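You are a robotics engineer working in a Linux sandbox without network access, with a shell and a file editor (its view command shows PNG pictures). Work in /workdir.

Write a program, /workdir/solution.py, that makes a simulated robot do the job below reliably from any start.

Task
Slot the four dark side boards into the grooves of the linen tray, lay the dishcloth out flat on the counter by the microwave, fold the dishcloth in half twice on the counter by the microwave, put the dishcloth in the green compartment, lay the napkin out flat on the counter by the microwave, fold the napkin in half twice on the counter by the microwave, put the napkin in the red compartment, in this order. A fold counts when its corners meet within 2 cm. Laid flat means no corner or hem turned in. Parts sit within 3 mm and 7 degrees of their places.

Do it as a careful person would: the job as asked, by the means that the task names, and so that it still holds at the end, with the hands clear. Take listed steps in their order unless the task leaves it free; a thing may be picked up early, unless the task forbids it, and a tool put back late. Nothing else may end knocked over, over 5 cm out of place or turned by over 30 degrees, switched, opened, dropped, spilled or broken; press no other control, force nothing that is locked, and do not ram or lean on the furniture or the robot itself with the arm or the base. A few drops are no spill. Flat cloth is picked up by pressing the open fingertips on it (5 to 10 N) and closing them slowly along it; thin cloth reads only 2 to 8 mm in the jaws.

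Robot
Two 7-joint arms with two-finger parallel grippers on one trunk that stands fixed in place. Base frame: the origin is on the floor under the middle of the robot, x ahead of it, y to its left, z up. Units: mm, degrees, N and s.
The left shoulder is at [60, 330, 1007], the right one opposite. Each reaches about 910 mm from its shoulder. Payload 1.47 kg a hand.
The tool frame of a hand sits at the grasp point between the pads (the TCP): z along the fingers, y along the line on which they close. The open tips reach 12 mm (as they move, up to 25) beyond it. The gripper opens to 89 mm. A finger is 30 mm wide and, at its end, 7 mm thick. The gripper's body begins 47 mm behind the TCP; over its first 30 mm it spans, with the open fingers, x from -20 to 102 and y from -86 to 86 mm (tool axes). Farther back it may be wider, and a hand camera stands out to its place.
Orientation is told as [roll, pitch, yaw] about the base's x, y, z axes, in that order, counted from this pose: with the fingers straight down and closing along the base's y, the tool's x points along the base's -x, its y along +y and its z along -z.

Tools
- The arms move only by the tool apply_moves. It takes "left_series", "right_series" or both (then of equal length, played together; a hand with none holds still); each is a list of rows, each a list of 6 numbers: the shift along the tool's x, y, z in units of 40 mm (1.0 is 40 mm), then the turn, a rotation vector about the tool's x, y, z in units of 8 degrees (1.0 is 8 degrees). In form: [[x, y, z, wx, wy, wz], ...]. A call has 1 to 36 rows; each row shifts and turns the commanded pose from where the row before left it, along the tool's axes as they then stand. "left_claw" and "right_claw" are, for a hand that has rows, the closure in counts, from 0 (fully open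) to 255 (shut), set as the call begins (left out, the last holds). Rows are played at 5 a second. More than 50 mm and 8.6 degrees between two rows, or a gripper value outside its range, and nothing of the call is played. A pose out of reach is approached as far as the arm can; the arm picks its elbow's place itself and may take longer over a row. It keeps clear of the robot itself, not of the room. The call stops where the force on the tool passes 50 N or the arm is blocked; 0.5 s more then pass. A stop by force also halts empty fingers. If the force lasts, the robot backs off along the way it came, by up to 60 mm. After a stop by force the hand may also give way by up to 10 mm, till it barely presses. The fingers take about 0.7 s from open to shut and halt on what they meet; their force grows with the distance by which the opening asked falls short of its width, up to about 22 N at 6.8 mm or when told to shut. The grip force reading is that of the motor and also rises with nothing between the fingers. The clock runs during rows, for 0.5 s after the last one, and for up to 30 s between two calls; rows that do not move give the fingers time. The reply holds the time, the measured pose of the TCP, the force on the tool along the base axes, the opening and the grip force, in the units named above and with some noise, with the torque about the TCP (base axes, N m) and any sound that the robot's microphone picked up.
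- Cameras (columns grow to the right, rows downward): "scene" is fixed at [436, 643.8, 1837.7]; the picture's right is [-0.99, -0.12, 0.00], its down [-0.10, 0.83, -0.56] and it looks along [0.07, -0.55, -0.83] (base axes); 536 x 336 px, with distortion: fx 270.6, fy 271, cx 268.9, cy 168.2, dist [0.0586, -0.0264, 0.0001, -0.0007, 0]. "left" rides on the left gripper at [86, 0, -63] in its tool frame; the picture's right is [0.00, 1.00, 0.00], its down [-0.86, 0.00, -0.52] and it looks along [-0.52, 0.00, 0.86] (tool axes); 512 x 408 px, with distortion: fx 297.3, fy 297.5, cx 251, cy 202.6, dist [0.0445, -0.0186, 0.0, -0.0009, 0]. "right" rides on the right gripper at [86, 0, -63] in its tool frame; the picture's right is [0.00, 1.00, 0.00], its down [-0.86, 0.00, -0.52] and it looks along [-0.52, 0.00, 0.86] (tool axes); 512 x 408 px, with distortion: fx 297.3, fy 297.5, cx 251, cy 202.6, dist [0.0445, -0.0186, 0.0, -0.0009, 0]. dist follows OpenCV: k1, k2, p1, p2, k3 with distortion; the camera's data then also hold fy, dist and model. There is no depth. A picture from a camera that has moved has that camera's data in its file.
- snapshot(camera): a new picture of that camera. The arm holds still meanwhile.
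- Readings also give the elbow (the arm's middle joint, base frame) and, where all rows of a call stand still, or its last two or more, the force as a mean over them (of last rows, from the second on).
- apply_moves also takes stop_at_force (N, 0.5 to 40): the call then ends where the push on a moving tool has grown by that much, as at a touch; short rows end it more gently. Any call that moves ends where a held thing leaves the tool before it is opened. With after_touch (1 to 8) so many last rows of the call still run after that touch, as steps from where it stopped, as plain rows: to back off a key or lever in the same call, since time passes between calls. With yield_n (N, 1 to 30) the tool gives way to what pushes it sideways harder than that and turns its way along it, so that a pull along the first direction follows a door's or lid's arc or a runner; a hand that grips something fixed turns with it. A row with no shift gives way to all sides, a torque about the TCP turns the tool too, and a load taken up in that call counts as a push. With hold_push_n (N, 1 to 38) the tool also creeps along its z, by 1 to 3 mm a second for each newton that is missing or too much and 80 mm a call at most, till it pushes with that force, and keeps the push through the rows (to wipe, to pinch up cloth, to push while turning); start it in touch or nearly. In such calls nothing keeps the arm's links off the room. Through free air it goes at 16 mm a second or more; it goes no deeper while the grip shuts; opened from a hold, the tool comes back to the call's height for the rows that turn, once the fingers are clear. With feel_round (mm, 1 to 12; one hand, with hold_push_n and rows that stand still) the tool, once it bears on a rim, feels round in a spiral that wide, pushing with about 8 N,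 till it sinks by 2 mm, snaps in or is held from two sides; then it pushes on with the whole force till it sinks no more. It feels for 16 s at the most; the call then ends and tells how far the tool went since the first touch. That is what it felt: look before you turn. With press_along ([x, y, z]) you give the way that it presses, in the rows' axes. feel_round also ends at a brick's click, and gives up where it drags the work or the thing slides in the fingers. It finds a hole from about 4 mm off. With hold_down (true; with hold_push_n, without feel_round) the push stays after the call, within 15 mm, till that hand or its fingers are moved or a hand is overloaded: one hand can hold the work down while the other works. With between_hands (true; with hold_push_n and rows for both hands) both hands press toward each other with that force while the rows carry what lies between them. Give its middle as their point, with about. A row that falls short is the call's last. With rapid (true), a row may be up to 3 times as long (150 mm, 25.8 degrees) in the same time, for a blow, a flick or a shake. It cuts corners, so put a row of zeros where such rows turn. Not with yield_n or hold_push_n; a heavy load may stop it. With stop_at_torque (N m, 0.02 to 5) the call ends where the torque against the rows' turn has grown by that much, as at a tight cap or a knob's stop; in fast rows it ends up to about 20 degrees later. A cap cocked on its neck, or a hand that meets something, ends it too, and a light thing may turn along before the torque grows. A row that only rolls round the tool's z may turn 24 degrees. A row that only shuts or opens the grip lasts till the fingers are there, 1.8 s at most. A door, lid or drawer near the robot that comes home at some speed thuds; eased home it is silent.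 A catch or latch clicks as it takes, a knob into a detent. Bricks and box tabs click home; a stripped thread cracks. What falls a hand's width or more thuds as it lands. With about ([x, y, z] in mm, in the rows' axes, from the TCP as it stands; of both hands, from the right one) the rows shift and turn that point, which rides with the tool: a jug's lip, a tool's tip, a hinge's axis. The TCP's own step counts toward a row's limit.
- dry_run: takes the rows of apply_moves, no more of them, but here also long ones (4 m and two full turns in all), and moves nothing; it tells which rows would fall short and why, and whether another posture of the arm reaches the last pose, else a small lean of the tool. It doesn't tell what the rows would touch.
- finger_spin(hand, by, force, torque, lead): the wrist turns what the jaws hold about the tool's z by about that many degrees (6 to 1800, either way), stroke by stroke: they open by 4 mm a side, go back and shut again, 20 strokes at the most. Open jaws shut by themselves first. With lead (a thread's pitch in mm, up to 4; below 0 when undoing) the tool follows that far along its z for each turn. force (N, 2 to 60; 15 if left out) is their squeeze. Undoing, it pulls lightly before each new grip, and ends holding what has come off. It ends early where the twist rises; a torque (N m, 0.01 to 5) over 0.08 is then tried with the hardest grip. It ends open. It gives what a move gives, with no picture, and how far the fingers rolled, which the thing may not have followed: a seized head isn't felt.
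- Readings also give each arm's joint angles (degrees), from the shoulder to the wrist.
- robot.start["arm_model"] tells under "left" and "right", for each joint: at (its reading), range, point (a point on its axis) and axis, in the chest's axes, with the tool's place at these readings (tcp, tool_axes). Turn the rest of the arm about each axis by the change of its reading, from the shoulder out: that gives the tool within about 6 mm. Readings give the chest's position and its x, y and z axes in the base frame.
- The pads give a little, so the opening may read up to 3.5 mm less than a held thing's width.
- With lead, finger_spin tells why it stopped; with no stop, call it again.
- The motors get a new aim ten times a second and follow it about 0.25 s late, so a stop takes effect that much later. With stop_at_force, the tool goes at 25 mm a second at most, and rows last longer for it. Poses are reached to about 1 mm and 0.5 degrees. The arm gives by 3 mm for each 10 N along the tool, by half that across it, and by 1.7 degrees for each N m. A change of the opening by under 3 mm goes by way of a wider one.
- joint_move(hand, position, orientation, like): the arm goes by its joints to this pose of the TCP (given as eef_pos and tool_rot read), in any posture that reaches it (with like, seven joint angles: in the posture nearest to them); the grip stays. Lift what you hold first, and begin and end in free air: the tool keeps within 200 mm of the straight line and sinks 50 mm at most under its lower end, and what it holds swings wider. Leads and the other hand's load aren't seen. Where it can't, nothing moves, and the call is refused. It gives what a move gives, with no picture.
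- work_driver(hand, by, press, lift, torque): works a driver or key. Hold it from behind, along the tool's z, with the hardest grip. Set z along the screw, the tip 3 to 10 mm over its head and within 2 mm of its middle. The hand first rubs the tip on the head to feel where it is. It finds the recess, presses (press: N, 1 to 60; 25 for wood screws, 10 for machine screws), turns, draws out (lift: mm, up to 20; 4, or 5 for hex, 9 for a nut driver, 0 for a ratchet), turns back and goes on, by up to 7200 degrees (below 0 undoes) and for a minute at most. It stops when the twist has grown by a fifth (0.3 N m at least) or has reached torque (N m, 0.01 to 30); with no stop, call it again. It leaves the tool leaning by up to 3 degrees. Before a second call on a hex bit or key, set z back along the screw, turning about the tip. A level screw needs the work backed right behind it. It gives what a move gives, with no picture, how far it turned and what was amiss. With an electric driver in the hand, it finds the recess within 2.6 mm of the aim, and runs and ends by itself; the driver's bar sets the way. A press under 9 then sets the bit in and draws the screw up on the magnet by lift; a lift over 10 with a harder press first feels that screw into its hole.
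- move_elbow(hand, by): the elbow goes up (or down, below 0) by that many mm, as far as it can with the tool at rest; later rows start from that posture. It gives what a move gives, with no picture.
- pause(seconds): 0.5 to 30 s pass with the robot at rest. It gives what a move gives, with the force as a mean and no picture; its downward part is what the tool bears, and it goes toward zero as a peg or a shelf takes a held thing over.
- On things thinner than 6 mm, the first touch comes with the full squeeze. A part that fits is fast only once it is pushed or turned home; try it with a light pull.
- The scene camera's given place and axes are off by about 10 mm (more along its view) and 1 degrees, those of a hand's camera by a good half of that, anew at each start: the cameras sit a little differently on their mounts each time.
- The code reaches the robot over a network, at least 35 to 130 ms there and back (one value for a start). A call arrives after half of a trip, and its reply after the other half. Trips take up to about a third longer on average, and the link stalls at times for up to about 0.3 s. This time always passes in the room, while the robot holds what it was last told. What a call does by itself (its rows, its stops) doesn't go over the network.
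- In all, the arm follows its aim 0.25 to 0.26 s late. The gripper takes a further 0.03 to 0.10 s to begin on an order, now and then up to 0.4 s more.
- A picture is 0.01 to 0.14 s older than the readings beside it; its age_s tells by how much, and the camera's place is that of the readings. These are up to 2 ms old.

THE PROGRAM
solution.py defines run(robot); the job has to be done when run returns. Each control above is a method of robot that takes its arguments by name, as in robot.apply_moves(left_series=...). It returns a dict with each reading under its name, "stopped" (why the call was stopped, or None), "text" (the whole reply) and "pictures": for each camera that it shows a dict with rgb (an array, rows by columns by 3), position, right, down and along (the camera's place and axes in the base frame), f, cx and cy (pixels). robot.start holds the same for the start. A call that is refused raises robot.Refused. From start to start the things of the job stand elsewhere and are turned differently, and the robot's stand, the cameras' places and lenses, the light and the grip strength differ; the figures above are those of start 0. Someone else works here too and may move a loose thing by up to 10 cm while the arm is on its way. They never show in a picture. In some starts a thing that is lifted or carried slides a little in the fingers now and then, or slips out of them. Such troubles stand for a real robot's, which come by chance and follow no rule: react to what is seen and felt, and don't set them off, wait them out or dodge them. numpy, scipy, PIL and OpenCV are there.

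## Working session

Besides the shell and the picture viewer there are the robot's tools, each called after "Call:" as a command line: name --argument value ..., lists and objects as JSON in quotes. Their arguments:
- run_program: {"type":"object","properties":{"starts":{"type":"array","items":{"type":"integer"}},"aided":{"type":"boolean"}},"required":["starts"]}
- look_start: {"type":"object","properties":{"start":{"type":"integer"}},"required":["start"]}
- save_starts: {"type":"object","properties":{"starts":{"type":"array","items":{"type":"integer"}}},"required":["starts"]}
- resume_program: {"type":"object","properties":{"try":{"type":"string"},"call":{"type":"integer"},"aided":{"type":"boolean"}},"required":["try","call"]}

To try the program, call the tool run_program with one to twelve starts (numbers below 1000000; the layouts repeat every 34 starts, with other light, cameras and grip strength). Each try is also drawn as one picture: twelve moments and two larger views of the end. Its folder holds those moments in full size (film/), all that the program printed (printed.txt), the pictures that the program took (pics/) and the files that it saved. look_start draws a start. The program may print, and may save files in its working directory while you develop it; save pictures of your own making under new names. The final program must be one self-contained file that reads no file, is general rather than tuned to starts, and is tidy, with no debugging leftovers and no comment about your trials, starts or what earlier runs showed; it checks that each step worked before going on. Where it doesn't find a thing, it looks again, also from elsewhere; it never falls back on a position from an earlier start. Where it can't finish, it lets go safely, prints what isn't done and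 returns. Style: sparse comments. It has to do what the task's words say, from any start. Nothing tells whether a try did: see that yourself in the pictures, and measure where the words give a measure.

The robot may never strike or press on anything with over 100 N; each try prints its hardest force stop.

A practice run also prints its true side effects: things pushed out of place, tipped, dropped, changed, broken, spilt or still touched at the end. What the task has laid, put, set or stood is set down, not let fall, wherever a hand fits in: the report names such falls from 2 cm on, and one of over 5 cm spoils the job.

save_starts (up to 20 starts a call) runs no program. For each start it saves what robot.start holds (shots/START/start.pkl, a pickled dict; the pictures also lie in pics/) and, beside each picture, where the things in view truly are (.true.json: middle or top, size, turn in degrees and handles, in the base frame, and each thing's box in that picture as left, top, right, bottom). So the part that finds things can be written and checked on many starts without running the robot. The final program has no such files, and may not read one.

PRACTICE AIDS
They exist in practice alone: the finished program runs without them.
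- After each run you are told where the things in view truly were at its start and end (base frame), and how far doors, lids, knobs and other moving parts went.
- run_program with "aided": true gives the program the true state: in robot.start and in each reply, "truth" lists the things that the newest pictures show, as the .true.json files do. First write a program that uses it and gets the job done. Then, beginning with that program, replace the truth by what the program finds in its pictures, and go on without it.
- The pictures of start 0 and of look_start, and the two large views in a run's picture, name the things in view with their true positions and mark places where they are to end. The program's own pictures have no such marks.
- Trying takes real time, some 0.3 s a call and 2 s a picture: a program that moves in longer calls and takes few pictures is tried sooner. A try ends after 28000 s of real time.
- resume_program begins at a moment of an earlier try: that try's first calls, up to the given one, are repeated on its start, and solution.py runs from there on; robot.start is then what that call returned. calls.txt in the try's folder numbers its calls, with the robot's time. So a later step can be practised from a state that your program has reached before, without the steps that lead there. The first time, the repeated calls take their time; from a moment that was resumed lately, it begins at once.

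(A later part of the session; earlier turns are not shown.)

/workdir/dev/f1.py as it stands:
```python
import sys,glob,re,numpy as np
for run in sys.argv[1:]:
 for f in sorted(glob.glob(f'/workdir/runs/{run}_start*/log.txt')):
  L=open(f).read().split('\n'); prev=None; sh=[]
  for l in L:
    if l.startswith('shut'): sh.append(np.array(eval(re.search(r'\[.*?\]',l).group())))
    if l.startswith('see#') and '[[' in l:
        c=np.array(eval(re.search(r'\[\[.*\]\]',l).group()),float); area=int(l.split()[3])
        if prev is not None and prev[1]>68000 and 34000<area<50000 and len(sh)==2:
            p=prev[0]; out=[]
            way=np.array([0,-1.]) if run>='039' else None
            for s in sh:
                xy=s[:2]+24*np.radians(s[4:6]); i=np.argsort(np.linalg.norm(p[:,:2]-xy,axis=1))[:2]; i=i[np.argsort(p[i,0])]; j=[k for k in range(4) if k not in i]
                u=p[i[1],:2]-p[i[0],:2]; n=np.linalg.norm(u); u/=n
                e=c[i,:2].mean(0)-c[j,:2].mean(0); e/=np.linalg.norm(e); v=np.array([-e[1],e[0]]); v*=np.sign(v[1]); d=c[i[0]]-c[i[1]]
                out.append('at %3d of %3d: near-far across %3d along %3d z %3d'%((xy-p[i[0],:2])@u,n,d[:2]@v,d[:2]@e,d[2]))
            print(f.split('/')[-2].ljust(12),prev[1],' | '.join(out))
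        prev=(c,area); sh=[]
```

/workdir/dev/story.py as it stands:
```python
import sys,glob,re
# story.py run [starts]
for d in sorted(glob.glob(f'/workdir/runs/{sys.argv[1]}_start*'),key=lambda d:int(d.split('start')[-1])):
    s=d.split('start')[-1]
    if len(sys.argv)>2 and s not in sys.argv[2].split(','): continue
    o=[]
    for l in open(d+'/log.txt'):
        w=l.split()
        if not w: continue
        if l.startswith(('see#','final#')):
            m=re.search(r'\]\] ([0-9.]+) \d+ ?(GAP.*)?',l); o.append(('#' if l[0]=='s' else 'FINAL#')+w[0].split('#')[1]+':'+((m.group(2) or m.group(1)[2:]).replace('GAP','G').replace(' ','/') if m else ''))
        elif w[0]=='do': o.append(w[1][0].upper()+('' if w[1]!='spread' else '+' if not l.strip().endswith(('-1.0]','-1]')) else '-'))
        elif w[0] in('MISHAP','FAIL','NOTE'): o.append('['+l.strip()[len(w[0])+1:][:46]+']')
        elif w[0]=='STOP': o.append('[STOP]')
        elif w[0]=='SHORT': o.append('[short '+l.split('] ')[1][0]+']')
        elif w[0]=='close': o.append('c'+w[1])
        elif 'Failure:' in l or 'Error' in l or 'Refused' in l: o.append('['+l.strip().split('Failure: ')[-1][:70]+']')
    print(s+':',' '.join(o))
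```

Call:
run_program --starts '[34,37,39,43,48,56,67,35]' --aided true

```text
start 34: the program ran to its end; ended at 473 s after 317 calls; force stops 0; side effects: none; picture: runs/043_start34/film.png
truly, at the start (base frame, mm): side board middle [509.0, -393.0, 942.0], turned -4.0 degrees; side board middle [506.0, -427.0, 942.0], turned -4.0 degrees; side board middle [504.0, -461.0, 942.0], turned -4.0 degrees; side board middle [501.0, -495.0, 942.0], turned -4.0 degrees; dishcloth middle [631.0, 150.0, 929.0], its own corners [[591.0, 243.0, 929.0], [698.0, 179.0, 911.0], [693.0, 146.0, 920.0], [516.0, 171.0, 911.0]], 26% lying open; counter by the microwave top [630.0, 250.0, 910.0], turned -90.0 degrees; green compartment top [502.0, -242.0, 926.0], turned -90.0 degrees; napkin middle [775.0, 393.0, 933.0], its own corners [[786.0, 369.0, 911.0], [751.0, 288.0, 913.0], [796.0, 324.0, 911.0], [776.0, 477.0, 911.0]], 20% lying open; red compartment top [502.0, -48.0, 926.0], turned -90.0 degrees; linen tray middle [505.0, -145.0, 933.0], turned -90.0 degrees; slotted rack middle [505.0, -444.0, 918.0], turned -94.0 degrees
truly, at the end (base frame, mm): side board middle [509.0, -393.0, 942.0], turned -4.0 degrees; side board middle [506.0, -427.0, 942.0], turned -4.0 degrees; side board middle [504.0, -461.0, 942.0], turned -4.0 degrees; side board middle [501.0, -495.0, 942.0], turned -4.0 degrees; dishcloth middle [503.0, -253.0, 931.0], its own corners [[443.0, -173.0, 936.0], [458.0, -178.0, 935.0], [461.0, -168.0, 934.0], [451.0, -173.0, 932.0]], 27% lying open; counter by the microwave top [630.0, 250.0, 910.0], turned -90.0 degrees; green compartment top [502.0, -242.0, 926.0], turned -90.0 degrees; napkin middle [513.0, 235.0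, 917.0], its own corners [[398.0, 113.0, 911.0], [419.0, 303.0, 923.0], [441.0, 293.0, 914.0], [611.0, 178.0, 929.0]], 44% lying open; red compartment top [502.0, -48.0, 926.0], turned -90.0 degrees; slotted rack middle [505.0, -444.0, 918.0], turned -94.0 degrees; cheddar strip middle [457.0, -572.0, 920.0], turned -2.0 degrees; linen tray middle [505.0, -145.0, 933.0], turned -90.0 degrees; cheddar strip middle [553.0, -572.0, 920.0], turned 2.0 degrees; bread slice middle [712.0, -269.0, 928.0]; ham strip middle [457.0, -644.0, 921.0], turned -2.0 degrees; ham strip middle [553.0, -644.0, 921.0], turned 2.0 degrees
truly, parts that move: left cabinet drawer slides from 0 (shut) to 475 (open) mm: 0 at the start, 0 to 0 on the way, 0 at the end; microwave power dial turns from 0 (shut) to 180 (open) degrees: 180 at the start, 180 to 180 on the way, 180 at the end; microwave door turns from 0 (shut) to 100 (open) degrees: 0 at the start, 0 to 0 on the way, 0 at the end; microwave timer dial turns from 0 (shut) to 300 (open) degrees: 0 at the start, 0 to 0 on the way, 0 at the end

start 37: the program ran to its end; ended at 571 s after 349 calls; force stops 0; side effects: none; picture: runs/043_start37/film.png
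truly, at the start (base frame, mm): side board middle [530.0, -336.0, 942.0], turned 5.0 degrees; side board middle [533.0, -370.0, 942.0], turned 5.0 degrees; side board middle [536.0, -404.0, 942.0], turned 5.0 degrees; side board middle [539.0, -438.0, 942.0], turned 5.0 degrees; dishcloth middle [681.0, 200.0, 929.0], its own corners [[641.0, 293.0, 929.0], [749.0, 229.0, 911.0], [743.0, 196.0, 920.0], [566.0, 221.0, 911.0]], 26% lying open; counter by the microwave top [680.0, 300.0, 910.0], turned -90.0 degrees; green compartment top [552.0, -192.0, 926.0], turned -90.0 degrees; napkin middle [825.0, 443.0, 933.0], its own corners [[836.0, 419.0, 911.0], [801.0, 338.0, 913.0], [846.0, 374.0, 911.0], [826.0, 527.0, 911.0]], 20% lying open; red compartment top [552.0, 2.0, 926.0], turned -90.0 degrees; linen tray middle [555.0, -95.0, 933.0], turned -90.0 degrees; slotted rack middle [535.0, -387.0, 918.0], turned -85.0 degrees
truly, at the end (base frame, mm): side board middle [530.0, -336.0, 942.0], turned 5.0 degrees; side board middle [533.0, -370.0, 942.0], turned 5.0 degrees; side board middle [536.0, -404.0, 942.0], turned 5.0 degrees; side board middle [539.0, -438.0, 942.0], turned 5.0 degrees; dishcloth middle [553.0, -199.0, 931.0], its own corners [[489.0, -127.0, 929.0], [501.0, -126.0, 934.0], [502.0, -117.0, 934.0], [494.0, -123.0, 929.0]], 27% lying open; counter by the microwave top [680.0, 300.0, 910.0], turned -90.0 degrees; green compartment top [552.0, -192.0, 926.0], turned -90.0 degrees; napkin middle [646.0, 373.0, 918.0], its own corners [[512.0, 342.0, 915.0], [641.0, 388.0, 914.0], [595.0, 413.0, 912.0], [563.0, 416.0, 911.0]], 31% lying open; red compartment top [552.0, 2.0, 926.0], turned -90.0 degrees; slotted rack middle [535.0, -387.0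, 918.0], turned -85.0 degrees; microwave door middle [968.0, 346.0, 1052.0], turned to 0.0 degrees (shut 0.0, open 100.0); cheddar strip middle [507.0, -522.0, 920.0], turned -2.0 degrees; cheddar strip middle [603.0, -522.0, 920.0], turned 2.0 degrees; ham strip middle [507.0, -594.0, 921.0], turned -2.0 degrees; ham strip middle [603.0, -594.0, 921.0], turned 2.0 degrees; linen tray middle [555.0, -95.0, 933.0], turned -90.0 degrees
truly, parts that move: left cabinet drawer slides from 0 (shut) to 475 (open) mm: 0 at the start, 0 to 0 on the way, 0 at the end; microwave power dial turns from 0 (shut) to 180 (open) degrees: 180 at the start, 180 to 180 on the way, 180 at the end; microwave door turns from 0 (shut) to 100 (open) degrees: 0 at the start, 0 to 0 on the way, 0 at the end; microwave timer dial turns from 0 (shut) to 300 (open) degrees: 0 at the start, 0 to 0 on the way, 0 at the end

start 39: the program ran to its end; ended at 256 s after 171 calls; force stops 0; side effects: none; picture: runs/043_start39/film.png
truly, at the start (base frame, mm): side board middle [451.0, -331.0, 942.0], turned 4.0 degrees; side board middle [454.0, -365.0, 942.0], turned 4.0 degrees; side board middle [456.0, -399.0, 942.0], turned 4.0 degrees; side board middle [458.0, -433.0, 942.0], turned 4.0 degrees; dishcloth middle [581.0, 200.0, 929.0], its own corners [[541.0, 293.0, 929.0], [649.0, 229.0, 911.0], [643.0, 196.0, 920.0], [466.0, 221.0, 911.0]], 26% lying open; counter by the microwave top [580.0, 300.0, 910.0], turned -90.0 degrees; green compartment top [452.0, -192.0, 926.0], turned -90.0 degrees; napkin middle [725.0, 443.0, 933.0], its own corners [[736.0, 419.0, 911.0], [701.0, 338.0, 913.0], [746.0, 374.0, 911.0], [726.0, 527.0, 911.0]], 20% lying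 open; red compartment top [452.0, 2.0, 926.0], turned -90.0 degrees; linen tray middle [455.0, -95.0, 933.0], turned -90.0 degrees; slotted rack middle [455.0, -382.0, 918.0], turned -86.0 degrees
truly, at the end (base frame, mm): side board middle [451.0, -338.0, 942.0], turned 6.0 degrees; side board middle [455.0, -372.0, 942.0], turned 6.0 degrees; side board middle [458.0, -406.0, 942.0], turned 6.0 degrees; side board middle [461.0, -440.0, 942.0], turned 6.0 degrees; dishcloth middle [477.0, 258.0, 919.0], its own corners [[583.0, 281.0, 911.0], [626.0, 224.0, 913.0], [373.0, 292.0, 934.0], [331.0, 299.0, 930.0]], 49% lying open; counter by the microwave top [580.0, 300.0, 910.0], turned -90.0 degrees; green compartment top [452.0, -221.0, 926.0], turned -84.0 degrees; napkin middle [325.0, 278.0, 904.0], its own corners [[324.0, 315.0, 915.0], [392.0, 182.0, 911.0], [278.0, 258.0, 803.0], [365.0, 350.0, 911.0]], 23% lying open; red compartment top [433.0, -28.0, 926.0], turned -84.0 degrees; microwave power dial middle [840.0, 116.0, 1105.0], turned to 180.0 degrees (shut 0.0, open 180.0); bread slice middle [660.0, -63.0, 928.0]; microwave door middle [868.0, 346.0, 1052.0], turned to 0.0 degrees (shut 0.0, open 100.0); ham slice middle [771.0, -61.0, 923.0]; linen tray middle [446.0, -124.0, 933.0], turned -84.0 degrees; plastic board middle [720.0, -140.0, 915.0], turned -90.0 degrees; bread slice middle [662.0, -219.0, 928.0]
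truly, parts that move: left cabinet drawer slides from 0 (shut) to 475 (open) mm: 0 at the start, 0 to 0 on the way, 0 at the end; microwave door turns from 0 (shut) to 100 (open) degrees: 0 at the start, 0 to 0 on the way, 0 at the end; microwave power dial turns from 0 (shut) to 180 (open) degrees: 180 at the start, 180 to 180 on the way, 180 at the end

start 43: the program ran to its end; ended at 412 s after 249 calls; force stops 0; side effects: none; picture: runs/043_start43/film.png
truly, at the start (base frame, mm): side board middle [516.0, -386.0, 942.0], turned 3.0 degrees; side board middle [517.0, -420.0, 942.0], turned 3.0 degrees; side board middle [519.0, -454.0, 942.0], turned 3.0 degrees; side board middle [521.0, -488.0, 942.0], turned 3.0 degrees; dishcloth middle [631.0, 150.0, 929.0], its own corners [[591.0, 243.0, 929.0], [699.0, 179.0, 911.0], [693.0, 146.0, 920.0], [516.0, 171.0, 911.0]], 26% lying open; counter by the microwave top [630.0, 250.0, 910.0], turned -90.0 degrees; green compartment top [502.0, -242.0, 926.0], turned -90.0 degrees; napkin middle [775.0, 393.0, 933.0], its own corners [[786.0, 369.0, 911.0], [751.0, 288.0, 913.0], [796.0, 324.0, 911.0], [776.0, 477.0, 911.0]], 20% lying open; red compartment top [502.0, -48.0, 926.0], turned -90.0 degrees; linen tray middle [505.0, -145.0, 933.0], turned -90.0 degrees; slotted rack middle [518.0, -437.0, 918.0], turned -87.0 degrees; bread slice middle [710.0, -113.0, 928.0]; bread slice middle [712.0, -269.0, 928.0]
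truly, at the end (base frame, mm): side board middle [516.0, -386.0, 942.0], turned 3.0 degrees; side board middle [517.0, -420.0, 942.0], turned 3.0 degrees; side board middle [519.0, -454.0, 942.0], turned 3.0 degrees; side board middle [521.0, -488.0, 942.0], turned 3.0 degrees; dishcloth middle [505.0, -251.0, 931.0], its own corners [[450.0, -170.0, 941.0], [456.0, -180.0, 937.0], [460.0, -170.0, 935.0], [451.0, -173.0, 937.0]], 27% lying open; counter by the microwave top [630.0, 250.0, 910.0], turned -90.0 degrees; green compartment top [502.0, -242.0, 926.0], turned -90.0 degrees; napkin middle [505.0, -52.0, 933.0], its own corners [[424.0, 1.0, 928.0], [460.0, 23.0, 955.0], [448.0, 17.0, 946.0], [451.0, 7.0, 927.0]], 25% lying open; red compartment top [502.0, -48.0, 926.0], turned -90.0 degrees; linen tray middle [505.0, -145.0, 933.0], turned -90.0 degrees; slotted rack middle [518.0, -437.0, 918.0], turned -87.0 degrees; cheddar strip middle [457.0, -572.0, 920.0], turned -2.0 degrees; cheddar strip middle [553.0, -572.0, 920.0], turned 2.0 degrees; bread slice middle [710.0, -113.0, 928.0]; bread slice middle [712.0, -269.0, 928.0]; ham strip middle [457.0, -644.0, 921.0], turned -2.0 degrees
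truly, parts that move: left cabinet drawer slides from 0 (shut) to 475 (open) mm: 0 at the start, 0 to 0 on the way, 0 at the end; microwave power dial turns from 0 (shut) to 180 (open) degrees: 180 at the start, 180 to 180 on the way, 180 at the end; microwave timer dial turns from 0 (shut) to 300 (open) degrees: 0 at the start, 0 to 0 on the way, 0 at the end; microwave door turns from 0 (shut) to 100 (open) degrees: 0 at the start, 0 to 0 on the way, 0 at the end

start 48: the program ran to its end; ended at 310 s after 217 calls; force stops 1, the hardest at 50 N; side effects: none; picture: runs/043_start48/film.png
truly, at the start (base frame, mm): side board middle [454.0, -439.0, 942.0], turned 5.0 degrees; side board middle [457.0, -473.0, 942.0], turned 5.0 degrees; side board middle [460.0, -507.0, 942.0], turned 5.0 degrees; side board middle [463.0, -540.0, 942.0], turned 5.0 degrees; dishcloth middle [581.0, 100.0, 929.0], its own corners [[541.0, 193.0, 929.0], [648.0, 129.0, 911.0], [643.0, 96.0, 920.0], [466.0, 121.0, 911.0]], 26% lying open; counter by the microwave top [580.0, 200.0, 910.0], turned -90.0 degrees; green compartment top [452.0, -292.0, 926.0], turned -90.0 degrees; napkin middle [725.0, 343.0, 933.0], its own corners [[736.0, 319.0, 911.0], [701.0, 238.0, 913.0], [746.0, 274.0, 911.0], [726.0, 427.0, 911.0]], 20% lying open; red compartment top [452.0, -98.0, 926.0], turned -90.0 degrees; linen tray middle [455.0, -195.0, 933.0], turned -90.0 degrees; slotted rack middle [458.0, -490.0, 918.0], turned -85.0 degrees; left cabinet drawer middle [542.0, 155.0, 778.0], slid to 0.0 (shut 0.0, open 475.0); bread slice middle [660.0, -163.0, 928.0]
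truly, at the end (base frame, mm): side board middle [454.0, -439.0, 942.0], turned 5.0 degrees; side board middle [457.0, -473.0, 942.0], turned 5.0 degrees; side board middle [460.0, -507.0, 942.0], turned 5.0 degrees; side board middle [463.0, -540.0, 942.0], turned 5.0 degrees; dishcloth middle [415.0, 296.0, 920.0], its own corners [[334.0, 367.0, 911.0], [367.0, 363.0, 913.0], [386.0, 376.0, 911.0], [410.0, 342.0, 911.0]], 26% lying open; counter by the microwave top [580.0, 200.0, 910.0], turned -90.0 degrees; green compartment top [452.0, -292.0, 926.0], turned -90.0 degrees; napkin middle [725.0, 343.0, 933.0], its own corners [[736.0, 319.0, 911.0], [688.0, 243.0, 911.0], [748.0, 274.0, 911.0], [726.0, 427.0, 911.0]], 20% lying open; red compartment top [452.0, -98.0, 926.0], turned -90.0 degrees; slotted rack middle [458.0, -490.0, 918.0], turned -85.0 degrees; linen tray middle [455.0, -195.0, 933.0], turned -90.0 degrees; bread slice middle [662.0, -319.0, 928.0]; cheddar strip middle [503.0, -622.0, 920.0], turned 2.0 degrees; cheddar strip middle [407.0, -622.0, 920.0], turned -2.0 degrees; bread slice middle [660.0, -163.0, 928.0]; left cabinet drawer middle [542.0, 155.0, 778.0], slid to 0.0 (shut 0.0, open 475.0)
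truly, parts that move: left cabinet drawer slides from 0 (shut) to 475 (open) mm: 0 at the start, 0 to 0 on the way, 0 at the end; microwave door turns from 0 (shut) to 100 (open) degrees: 0 at the start, 0 to 0 on the way, 0 at the end; microwave power dial turns from 0 (shut) to 180 (open) degrees: 180 at the start, 180 to 180 on the way, 180 at the end; middle cabinet drawer slides from 0 (shut) to 475 (open) mm: 0 at the start, 0 to 0 on the way, 0 at the end; microwave timer dial turns from 0 (shut) to 300 (open) degrees: 0 at the start, 0 to 0 on the way, 0 at the end

start 56: the program ran to its end; ended at 374 s after 221 calls; force stops 0; side effects: none; picture: runs/043_start56/film.png
truly, at the start (base frame, mm): side board middle [503.0, -395.0, 942.0], turned -1.0 degrees; side board middle [502.0, -429.0, 942.0], turned -1.0 degrees; side board middle [501.0, -463.0, 942.0], turned -1.0 degrees; side board middle [500.0, -497.0, 942.0], turned -1.0 degrees; dishcloth middle [631.0, 150.0, 929.0], its own corners [[591.0, 243.0, 929.0], [699.0, 179.0, 911.0], [693.0, 146.0, 920.0], [516.0, 171.0, 911.0]], 26% lying open; counter by the microwave top [630.0, 250.0, 910.0], turned -90.0 degrees; green compartment top [502.0, -242.0, 926.0], turned -90.0 degrees; napkin middle [775.0, 393.0, 933.0], its own corners [[786.0, 369.0, 911.0], [751.0, 288.0, 913.0], [796.0, 324.0, 911.0], [776.0, 477.0, 911.0]], 20% lying open; red compartment top [502.0, -48.0, 926.0], turned -90.0 degrees; linen tray middle [505.0, -145.0, 933.0], turned -90.0 degrees; slotted rack middle [501.0, -446.0, 918.0], turned -91.0 degrees
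truly, at the end (base frame, mm): side board middle [503.0, -395.0, 942.0], turned -1.0 degrees; side board middle [502.0, -429.0, 942.0], turned -1.0 degrees; side board middle [501.0, -463.0, 942.0], turned -1.0 degrees; side board middle [500.0, -497.0, 942.0], turned -1.0 degrees; dishcloth middle [500.0, -258.0, 937.0], its own corners [[435.0, -179.0, 928.0], [449.0, -180.0, 933.0], [459.0, -168.0, 928.0], [486.0, -219.0, 927.0]], 26% lying open; green compartment top [502.0, -242.0, 926.0], turned -90.0 degrees; napkin middle [509.0, -48.0, 929.0], its own corners [[450.0, 28.0, 937.0], [497.0, -40.0, 928.0], [440.0, 24.0, 937.0], [445.0, 18.0, 935.0]], 26% lying open; red compartment top [502.0, -48.0, 926.0], turned -90.0 degrees; linen tray middle [505.0, -145.0, 933.0], turned -90.0 degrees; slotted rack middle [501.0, -446.0, 918.0], turned -91.0 degrees; cheddar strip middle [457.0, -572.0, 920.0], turned -2.0 degrees; cheddar strip middle [553.0, -572.0, 920.0], turned 2.0 degrees; bread slice middle [710.0, -113.0, 928.0]; bread slice middle [712.0, -269.0, 928.0]; ham strip middle [457.0, -644.0, 921.0], turned -2.0 degrees; high heat spatula middle [800.0, -455.0, 926.0], turned 177.0 degrees
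truly, parts that move: left cabinet drawer slides from 0 (shut) to 475 (open) mm: 0 at the start, 0 to 0 on the way, 0 at the end; microwave power dial turns from 0 (shut) to 180 (open) degrees: 180 at the start, 180 to 180 on the way, 180 at the end; middle cabinet drawer slides from 0 (shut) to 475 (open) mm: 0 at the start, 0 to 0 on the way, 0 at the end; microwave door turns from 0 (shut) to 100 (open) degrees: 0 at the start, 0 to 0 on the way, 0 at the end; microwave timer dial turns from 0 (shut) to 300 (open) degrees: 0 at the start, 0 to 0 on the way, 0 at the end

start 67: the program ran to its end; ended at 572 s after 361 calls; force stops 0; side effects: none; picture: runs/043_start67/film.png
truly, at the start (base frame, mm): side board middle [516.0, -280.0, 942.0], turned 2.0 degrees; side board middle [517.0, -314.0, 942.0], turned 2.0 degrees; side board middle [518.0, -348.0, 942.0], turned 2.0 degrees; side board middle [520.0, -382.0, 942.0], turned 2.0 degrees; dishcloth middle [631.0, 250.0, 929.0], its own corners [[591.0, 343.0, 929.0], [699.0, 279.0, 911.0], [693.0, 246.0, 920.0], [516.0, 271.0, 911.0]], 26% lying open; counter by the microwave top [630.0, 350.0, 910.0], turned -90.0 degrees; green compartment top [502.0, -142.0, 926.0], turned -90.0 degrees; napkin middle [775.0, 493.0, 933.0], its own corners [[786.0, 469.0, 911.0], [751.0, 388.0, 913.0], [796.0, 424.0, 911.0], [776.0, 577.0, 911.0]], 20% lying open; red compartment top [502.0, 52.0, 926.0], turned -90.0 degrees; linen tray middle [505.0, -45.0, 933.0], turned -90.0 degrees; slotted rack middle [518.0, -331.0, 918.0], turned -88.0 degrees; bread slice middle [712.0, -169.0, 928.0]; bread slice middle [710.0, -13.0, 928.0]; cheddar strip middle [457.0, -472.0, 920.0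], turned -2.0 degrees
truly, at the end (base frame, mm): side board middle [516.0, -280.0, 942.0], turned 2.0 degrees; side board middle [517.0, -314.0, 942.0], turned 2.0 degrees; side board middle [518.0, -348.0, 942.0], turned 2.0 degrees; side board middle [520.0, -382.0, 942.0], turned 2.0 degrees; dishcloth middle [508.0, -144.0, 932.0], its own corners [[447.0, -69.0, 938.0], [502.0, -114.0, 930.0], [457.0, -68.0, 935.0], [451.0, -70.0, 935.0]], 26% lying open; counter by the microwave top [630.0, 350.0, 910.0], turned -90.0 degrees; green compartment top [502.0, -142.0, 926.0], turned -90.0 degrees; napkin middle [507.0, 42.0, 933.0], its own corners [[426.0, 93.0, 927.0], [443.0, 118.0, 933.0], [444.0, 104.0, 928.0], [444.0, 89.0, 938.0]], 27% lying open; red compartment top [502.0, 52.0, 926.0], turned -90.0 degrees; slotted rack middle [518.0, -331.0, 918.0], turned -88.0 degrees; linen tray middle [505.0, -45.0, 933.0], turned -90.0 degrees; cheddar strip middle [457.0, -472.0, 920.0], turned -2.0 degrees; cheddar strip middle [553.0, -472.0, 920.0], turned 2.0 degrees; ham strip middle [457.0, -544.0, 921.0], turned -2.0 degrees; ham strip middle [553.0, -544.0, 921.0], turned 2.0 degrees; bread slice middle [710.0, -13.0, 928.0]
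truly, parts that move: left cabinet drawer slides from 0 (shut) to 475 (open) mm: 0 at the start, 0 to 0 on the way, 0 at the end; microwave power dial turns from 0 (shut) to 180 (open) degrees: 180 at the start, 180 to 180 on the way, 180 at the end; microwave door turns from 0 (shut) to 100 (open) degrees: 0 at the start, 0 to 0 on the way, 0 at the end; microwave timer dial turns from 0 (shut) to 300 (open) degrees: 0 at the start, 0 to 0 on the way, 0 at the end

start 35: the program ran to its end; ended at 502 s after 288 calls; force stops 0; side effects: none; picture: runs/043_start35/film.png
truly, at the start (base frame, mm): side board middle [502.0, -380.0, 942.0], turned -3.0 degrees; side board middle [500.0, -414.0, 942.0], turned -3.0 degrees; side board middle [498.0, -448.0, 942.0], turned -3.0 degrees; side board middle [496.0, -482.0, 942.0], turned -3.0 degrees; dishcloth middle [631.0, 150.0, 929.0], its own corners [[591.0, 243.0, 929.0], [699.0, 179.0, 911.0], [693.0, 146.0, 920.0], [516.0, 171.0, 911.0]], 26% lying open; counter by the microwave top [630.0, 250.0, 910.0], turned -90.0 degrees; green compartment top [502.0, -242.0, 926.0], turned -90.0 degrees; napkin middle [775.0, 393.0, 933.0], its own corners [[786.0, 369.0, 911.0], [751.0, 288.0, 913.0], [796.0, 324.0, 911.0], [776.0, 477.0, 911.0]], 20% lying open; red compartment top [502.0, -48.0, 926.0], turned -90.0 degrees; ham strip middle [457.0, -644.0, 921.0], turned -2.0 degrees; cheddar strip middle [457.0, -572.0, 920.0], turned -2.0 degrees; tomato slice middle [457.0, -716.0, 921.0], turned -2.0 degrees; filling tray middle [505.0, -680.0, 914.0], turned -90.0 degrees; mozzarella slice middle [457.0, -788.0, 921.0], turned -2.0 degrees; ham strip middle [553.0, -644.0, 921.0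], turned 2.0 degrees; cheddar strip middle [553.0, -572.0, 920.0], turned 2.0 degrees
truly, at the end (base frame, mm): side board middle [502.0, -380.0, 942.0], turned -3.0 degrees; side board middle [500.0, -414.0, 942.0], turned -3.0 degrees; side board middle [498.0, -448.0, 942.0], turned -3.0 degrees; side board middle [496.0, -482.0, 942.0], turned -3.0 degrees; dishcloth middle [508.0, -249.0, 931.0], its own corners [[453.0, -171.0, 927.0], [454.0, -173.0, 929.0], [455.0, -176.0, 937.0], [463.0, -167.0, 928.0]], 27% lying open; counter by the microwave top [630.0, 250.0, 910.0], turned -90.0 degrees; green compartment top [502.0, -242.0, 926.0], turned -90.0 degrees; napkin middle [513.0, -60.0, 933.0], its own corners [[430.0, 16.0, 931.0], [468.0, 24.0, 932.0], [451.0, -4.0, 949.0], [475.0, -15.0, 927.0]], 28% lying open; red compartment top [502.0, -48.0, 926.0], turned -90.0 degrees; linen tray middle [505.0, -145.0, 933.0], turned -90.0 degrees; slotted rack middle [499.0, -431.0, 918.0], turned -93.0 degrees; cheddar strip middle [457.0, -572.0, 920.0], turned -2.0 degrees; cheddar strip middle [553.0, -572.0, 920.0], turned 2.0 degrees; bread slice middle [710.0, -113.0, 928.0]; bread slice middle [712.0, -269.0, 928.0]; ham strip middle [457.0, -644.0, 921.0], turned -2.0 degrees
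truly, parts that move: microwave power dial turns from 0 (shut) to 180 (open) degrees: 180 at the start, 180 to 180 on the way, 180 at the end; microwave door turns from 0 (shut) to 100 (open) degrees: 0 at the start, 0 to 0 on the way, 0 at the end; left cabinet drawer slides from 0 (shut) to 475 (open) mm: 0 at the start, 0 to 0 on the way, 0 at the end; microwave timer dial turns from 0 (shut) to 300 (open) degrees: 0 at the start, 0 to 0 on the way, 0 at the end
```

```bash
cd /workdir; python3 dev/story.py 043; python3 dev/f1.py 043 | grep -E "at 1[2-5]" | sed 's/near-far//g'
```

```text
34: #1:26 D #2:71 D #3:80 S- #4:97 I #5:99 I #6:99 #7:G2/11/13 #9:G4/14 #10:G4/16 FINAL#11:G4/18 #12:20 D #13:28 D #14:32 S+ #15:38 S- #16:44 D #17:44 D #18:46 D #19:46 D #20:46 D #21:45 S- #22:49 D #23:48 S+ [short r] [short r] #24:41 D #25:44 D [it could not be laid flat and folded]
35: #1:26 D [short l] #2:59 D #3:74 S- S- #4:95 I #5:99 I #6:98 S+ #7:61 S- #8:97 I #9:98 I #10:99 #11:G2/12/13 #13:G4/13 #14:G4/25 FINAL#15:G4/15 #16:20 D #17:27 D #18:36 S- #19:94 I #20:96 I #21:97 [the pinch came up empty] #22:94 #23:G2/17/45 #25:G4/37 #26:G4/38 FINAL#27:G4/54
37: #1:26 D #2:59 D #3:55 D #4:77 S- S+ D #5:81 S- D #6:82 S- #7:98 I #8:99 I #9:99 #10:G2/5/10 #12:G4/13 #13:G4/16 FINAL#14:G4/17 #15:20 D [the pinch came up empty] #16:21 D #17:29 S+ #18:35 S- #19:44 D #20:46 D #21:46 S- #22:52 D #23:54 S- #24:96 I #25:97 I #26:97 #27:G2/5/18 #29:30 D [it could not be laid flat and folded]
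39: #1:26 D #2:59 D #3:63 D #4:82 S- #5:96 I #6:99 I #7:99 S+ S- #8:97 I #9:95 I #10:97 I #11:99 S+ S+ #12:55 D #13:61 D #14:55 S+ [it could not be laid flat and folded]
43: #1:26 D #2:70 D #3:79 S- #4:97 I #5:98 I #6:98 #7:G2/4/13 #9:G4/12 #10:G4/17 FINAL#11:G4/12 #12:20 D #13:28 D #14:32 D #15:49 S- #16:96 I #17:97 I #18:98 #19:G2/12/13 #21:G4/24 #22:G4/31 FINAL#23:G4/50
48: #1:26 D #2:59 D #3:62 D #4:82 S- #5:97 I #6:00 I #7:00 #8:G2/11/18 #10:G4/19 #11:G4/26 [STOP] [stopped in row 30 (right hand): the force on t] #12:G4/59 D #13:G4/60 D #14:G4/64 D #15:G4/64 D #16:G4/61 D [it could not be laid flat and folded]
56: #1:26 D #2:71 S- #3:98 I #4:99 I #5:00 #6:G2/9/14 #8:G4/13 #9:G4/21 FINAL#10:G4/64 #11:20 D #12:28 D #13:32 S- #14:95 I #15:96 I #16:96 #17:G2/9/16 #19:G4/84 #20:G4/83 FINAL#21:G4/86
67: #1:26 D #2:59 D #3:76 S- S- D #4:79 S+ D #5:83 S- S- D #6:82 D #7:83 D #8:83 S- #9:93 I #10:97 I #11:98 #12:G2/8/12 #14:G4/72 #15:G4/73 FINAL#16:G4/71 #17:20 D #18:28 S+ #19:34 S- #20:43 D #21:44 D #22:46 D #23:46 S- #24:93 I #25:98 I #26:98 I #27:97 #28:G2/14/31 #30:G4/32 #31:G4/34 #32:G4/34 FINAL#33:G4/30
043_start34  77606 at 137 of 283:  across   9 along  -6 z   2 | at 141 of 282:  across  12 along   2 z  -2
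043_start35  75527 at 142 of 279:  across   7 along   4 z  10 | at 138 of 283:  across  11 along  -1 z   3
043_start35  79009 at 146 of 283:  across   2 along  17 z   0 | at 142 of 276:  across  33 along -12 z  28
043_start37  76732 at 139 of 284:  across   5 along  -2 z   1 | at 142 of 284:  across   9 along  -1 z  -1
043_start37  80938 at 133 of 274:  across  -7 along  -8 z  14 | at 148 of 291:  across   4 along   2 z   1
043_start43  78224 at 137 of 281:  across   3 along  -1 z   2 | at 138 of 285:  across  13 along  -1 z  -1
043_start43  81705 at 147 of 295:  across  11 along   0 z   0 | at 142 of 284:  across   3 along  -3 z  12
043_start48  77814 at 136 of 282:  across  11 along   1 z  -2 | at 140 of 284:  across  17 along  -1 z  -6
043_start56  77124 at 139 of 282:  across   7 along  -5 z   1 | at 141 of 283:  across  13 along   1 z  -2
043_start56  81774 at 137 of 285:  across  -1 along  -8 z   5 | at 146 of 294:  across   9 along   6 z  12
043_start67  76061 at 138 of 282:  across   6 along  -4 z   2 | at 141 of 285:  across   9 along   6 z   4
043_start67  82111 at 147 of 285:  across  12 along   7 z   3 | at 139 of 287:  across  11 along   4 z  29
```

```bash
cd /workdir; ls; ls parts dev; wc -l parts/*; cat parts/a_core.py
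```

```text
__pycache__
dev
parts
pics
runs
shots
solution.py
start0
dev:
base0.py
base1.py
crop.py
dbg.py
ed.py
f1.py
flatstat.py
h_linen_old.py
i_linen_037.py
i_linen_mid.py
lg.sh
lib.py
mk.sh
mock.py
mont.py
pin.py
pk.py
pol.py
res.sh
scenes0.png
scenes1.png
scenes2.png
seq.py
show.sh
sol.py
story.py
sum.sh
summ.py
t_all.py
t_boards.py
t_cloth.py
t_e1.py
t_e10.py
t_e11.py
t_e12.py
t_e13.py
t_e14.py
t_e15.py
t_e16.py
t_e2.py
t_e3.py
t_e4.py
t_e5.py
t_e6.py
t_e7.py
t_e8.py
t_e9.py
tiles.py
v.png
var.sh

parts:
a_core.py
b_tray.py
c_boardsee.py
d_clothsee.py
e_counter.py
f_survey.py
g_boards.py
h_fingers.py
i_linen.py
  247 parts/a_core.py
  102 parts/b_tray.py
   60 parts/c_boardsee.py
  148 parts/d_clothsee.py
   15 parts/e_counter.py
  113 parts/f_survey.py
  137 parts/g_boards.py
  214 parts/h_fingers.py
  254 parts/i_linen.py
 1290 total
"""Build the linen tray, then flatten, fold and stow the dishcloth and the napkin."""
import contextlib
import itertools

import cv2
import numpy as np
from scipy import ndimage
from scipy.optimize import least_squares
from scipy.spatial.transform import Rotation

HANDS = ("left", "right")
SIDE = {"left": 1, "right": -1}
OTHER = {"left": "right", "right": "left"}
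FINGERS_DOWN = np.diag([-1.0, 1.0, -1.0])
OPEN = 88.7
TIP = 24.5
WRIST_BACK, WRIST_ASIDE, ARM_SPAN = 247.0, 76.0, 636.0

DISC_GAP, DISC_RADIUS, TRAY_FLOOR = 194.0, 30.0, 16.0
BOARD_LENGTH, BOARD_THICK, BOARD_HEIGHT, BOARD_TOP = 180.0, 6.0, 54.0, 59.0
TRAY_HALF = np.array([102.0, 203.0])
CLOTH_SIDES = {"green": 284.0, "red": 296.0}
CLOTH_SIDE, BITE, OVERHANG = 290.0, 33.0, 28.0
GROOVES = [(95, -98, 90), (95, 98, 90), (-2, 194, 0), (-2, -194, 0)]


class Failure(Exception):
    """A step that cannot be completed."""


def unit(v):
    return np.asarray(v, float) / max(np.linalg.norm(v), 1e-9)


def heading(degrees):
    return np.array([np.cos(np.radians(degrees)), np.sin(np.radians(degrees))])


def bearing(v):
    return np.degrees(np.arctan2(v[1], v[0]))


def nearest(angle, to, period=360):
    return to + (angle - to + period / 2) % period - period / 2


def pose(xy, z, yaw, lean=(0, 0)):
    """TCP place, unwrapped yaw, and the level direction in which the fingers lean (degrees)."""
    return np.array([xy[0], xy[1], z, yaw, lean[0], lean[1]], float)


def shifted(p, xy=(0, 0), z=0.0):
    return p + pose(xy, z, 0)


def lean_matrix(lean):
    return Rotation.from_rotvec([lean[1], -lean[0], 0], degrees=True).as_matrix()


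def axes(p):
    return lean_matrix(p[4:]) @ Rotation.from_euler("z", p[3], degrees=True).as_matrix() @ FINGERS_DOWN


def pose_of(place, frame, near_yaw):
    z = frame[:, 2]
    lean = np.degrees(np.arctan2(np.hypot(z[0], z[1]), -z[2])) * unit(z[:2])
    spin = lean_matrix(lean).T @ frame @ FINGERS_DOWN
    return pose(place, place[2], nearest(bearing(spin[:, 0]), near_yaw), lean)


def row_between(a, b):
    frame = axes(a)
    turn = Rotation.from_matrix(frame.T @ axes(b)).as_rotvec(degrees=True)
    return np.r_[frame.T @ (b[:3] - a[:3]) / 40, turn / 8].tolist()


class View:
    """A picture with its camera; mount corrects the given place and axes, in the camera's frame."""

    def __init__(self, picture, mount=(0,) * 6):
        self.picture = picture
        self.rgb = picture["rgb"]
        given = Rotation.from_matrix(np.array([picture[k] for k in ("right", "down", "along")]).T)
        self.origin = np.array(picture["position"]) + given.apply(mount[:3])
        self.frame = (given * Rotation.from_rotvec(mount[3:], degrees=True)).as_matrix()
        self.lens = np.array([[picture["f"], 0, picture["cx"]],
                              [0, picture.get("fy", picture["f"]), picture["cy"]], [0, 0, 1]])
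        self.dist = np.array(picture.get("dist", np.zeros(5)), float)

    def rays(self, pixels):
        flat = cv2.undistortPoints(np.asarray(pixels, float).reshape(-1, 1, 2), self.lens, self.dist)[:, 0]
        return np.c_[flat, np.ones(len(flat))] @ self.frame.T

    def on_level(self, pixels, z):
        rays = self.rays(pixels)
        return self.origin[:2] + rays[:, :2] * ((z - self.origin[2]) / np.minimum(rays[:, 2:], -1e-3))

    def project(self, points):
        local = (np.asarray(points, float) - self.origin) @ self.frame
        depth = np.maximum(local[..., 2], 1e-3)
        x, y = local[..., 0] / depth, local[..., 1] / depth
        r = np.minimum(x * x + y * y, 2.0)
        k1, k2, p1, p2, k3 = self.dist
        gain = 1 + r * (k1 + r * (k2 + r * k3))
        x, y = np.clip(x, -3, 3), np.clip(y, -3, 3)
        u = x * gain + 2 * p1 * x * y + p2 * (r + 2 * x * x)
        v = y * gain + 2 * p2 * x * y + p1 * (r + 2 * y * y)
        return np.stack([u, v], -1) * np.diag(self.lens)[:2] + self.lens[:2, 2]

    def sample(self, image, xy, z, outside=0):
        """Values of an image at the level places xy (rows by columns by 2)."""
        pixels = self.project(np.dstack([xy, np.broadcast_to(z, xy.shape[:2])])).astype(np.float32)
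        return cv2.remap(image, pixels, None, cv2.INTER_LINEAR, borderValue=outside)

    def tints(self):
        """Log ratios of red and of blue to green."""
        light = np.log(cv2.GaussianBlur(self.rgb.astype(np.float32), (0, 0), 0.6) + 6)
        return light[..., 0] - light[..., 1], light[..., 2] - light[..., 1]


class Arms:
    """Moves the hands through absolute poses and keeps the latest readings."""

    def __init__(self, robot):
        self.robot = robot
        self.reading = robot.start
        self.mount = {hand: np.zeros(6) for hand in HANDS}
        chest = np.array(robot.start["chest position"])
        self.shoulder = {hand: chest + robot.start["arm_model"][hand]["point"][0] for hand in HANDS}
        self.aim = {hand: self.measured(hand) for hand in HANDS}
        self.opening = {hand: self.width(hand) for hand in HANDS}

    def measured(self, hand):
        place = self.reading[hand + "_eef_pos"]
        turn = Rotation.from_euler("xyz", self.reading[hand + "_tool_rot"], degrees=True)
        wound = SIDE[hand] * (self.reading[hand + "_joint angles"][6] + 180)
        return pose_of(place, turn.as_matrix() @ FINGERS_DOWN, bearing(self.outward(hand, place)) + wound)

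    def width(self, hand):
        return self.reading[hand + "_grip_width"]

    def force(self, hand):
        return np.array(self.reading[hand + "_force"])

    def span(self, hand, p):
        """Distance from the shoulder to the wrist that the pose needs."""
        z = axes(p)[:, 2]
        arm = p[:3] - WRIST_BACK * z - self.shoulder[hand]
        return np.hypot(arm @ z, np.linalg.norm(arm - (arm @ z) * z) - WRIST_ASIDE)

    def outward(self, hand, xy):
        return unit(xy[:2] - self.shoulder[hand][:2])

    def reaching(self, hand, p, way=None, most=65):
        """The pose with the least added lean that brings it within reach."""
        if self.span(hand, p) <= ARM_SPAN:
            return p
        way = self.outward(hand, p) if way is None else way
        options = [p + pose((0, 0), 0, 0, way * lean) for lean in range(most + 1)]
        return min(options, key=lambda q: max(self.span(hand, q), ARM_SPAN))

    def move(self, paths, step=100, turn=22, grip=None, rest=0, **options):
        """Play the hands' waypoints together; returns why it stopped early, or None."""
        paths = {hand: [self.reaching(hand, p) for p in np.atleast_2d(path)] for hand, path in paths.items()}
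        tracks = {hand: [self.aim[hand]] for hand in paths}
        for leg in range(max(map(len, paths.values()))):
            goals = {hand: path[min(leg, len(path) - 1)] for hand, path in paths.items()}
            gaps = np.array([goals[hand] - tracks[hand][-1] for hand in paths])
            shift = np.linalg.norm(gaps[:, :3], axis=1).max() / (step[leg] if np.ndim(step) else step)
            swing = (np.abs(gaps[:, 3]) + np.linalg.norm(gaps[:, 4:], axis=1)).max() / turn
            count = int(np.ceil(max(shift, swing, 0.5)))
            for hand in paths:
                tracks[hand] += list(np.linspace(tracks[hand][-1], goals[hand], count + 1)[1:])
        for hand, track in tracks.items():
            track += [track[-1]] * rest
            if grip is not None:
                self.opening[hand] = grip
                options[hand + "_claw"] = int(np.clip(round(255 * (1 - grip / OPEN)), 0, 255))
        done, rows = 0, len(track) - 1
        while done < rows:
            parts = {hand: [self.aim[hand]] + track[done + 1:done + 37] for hand, track in tracks.items()}
            stopped = self.play(parts, options)
            if not stopped:
                done += 36
            elif "left the tool" in stopped and all(self.opening[hand] for hand in parts):
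                done += max(1, np.argmin(sum(np.linalg.norm(part[1:] - self.aim[hand], axis=1)
                                             for hand, part in parts.items())))
            else:
                return stopped
        return None

    def play(self, tracks, options):
        series = {hand + "_series": [row_between(a, b) for a, b in zip(track, track[1:])]
                  for hand, track in tracks.items()}
        rows = np.concatenate(list(series.values()))
        if np.linalg.norm(rows[:, :3], axis=1).max() > 1.24 or np.linalg.norm(rows[:, 3:], axis=1).max() > 1.06:
            series["rapid"] = True
        self.reading = self.robot.apply_moves(**series, **options)
        stopped = self.reading["stopped"]
        for hand, track in tracks.items():
            short = np.linalg.norm(self.measured(hand) - track[-1]) > 12 + 1.2 * np.linalg.norm(self.force(hand))
            if short and not stopped: say(self, hand, "SHORT %s" % track[-1].round().tolist())  #D
            self.aim[hand] = self.measured(hand) if short or stopped else track[-1]
        if stopped and "as was asked" not in stopped: log("STOP", self.reading["clock"], stopped)  #D
        return stopped

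    def grip(self, hands, opening, rest=0):
        return self.move({hand: self.aim[hand] for hand in hands}, grip=opening, rest=rest)

    def untwist(self, hand):
        """Bring an elbow that has wandered sideways back over the arm."""
        joints = self.reading[hand + "_joint angles"]
        if abs(joints[2]) > 30 or joints[5] < 0:
            with contextlib.suppress(self.robot.Refused):
                self.reading = self.robot.joint_move(
                    hand=hand, position=self.reading[hand + "_eef_pos"], orientation=self.reading[hand + "_tool_rot"],
                    like=[0, 0, 0, 90, 0, 90, joints[6]])
                self.aim[hand] = self.measured(hand)
            say(self, hand, "untwisted %s" % [round(q) for q in joints])  #D

    def settle(self, hand, goal, point, within=0.3):
        """Nudge the hand until a point that rides with it is level with where the goal would put it."""
        local = axes(goal).T @ (point - goal[:3])
        for _ in range(4):
            now = self.measured(hand)
            gap = (point - now[:3] - axes(now) @ local)[:2]
            if np.linalg.norm(gap) < within:
                break
            self.move({hand: shifted(self.aim[hand], gap)})

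    def look(self, camera):
        return dbg_look(self, camera)  #D
        return View(self.robot.snapshot(camera=camera)["pictures"][camera], self.mount[camera])

    def viewpoint(self, hand, target, distance, yaw, lean, right=0.0, down=-0.15):
        """A reachable pose that shows the target above the fingers in the hand's picture."""
        start = View(self.robot.start["pictures"][hand])
        turn = Rotation.from_euler("xyz", self.robot.start[hand + "_tool_rot"], degrees=True)
        tool = turn.as_matrix() @ FINGERS_DOWN
        sight = tool.T @ (start.origin - self.robot.start[hand + "_eef_pos"]
                          + distance * start.frame @ unit([right, down, 1]))
        options = []
        for extra in range(0, 41, 2):
            p = pose((0, 0), 0, yaw, lean + extra * self.outward(hand, target))
            p[:3] = target - axes(p) @ sight
            options.append(p)
        return min(options, key=lambda q: max(self.span(hand, q), ARM_SPAN - 15))
```

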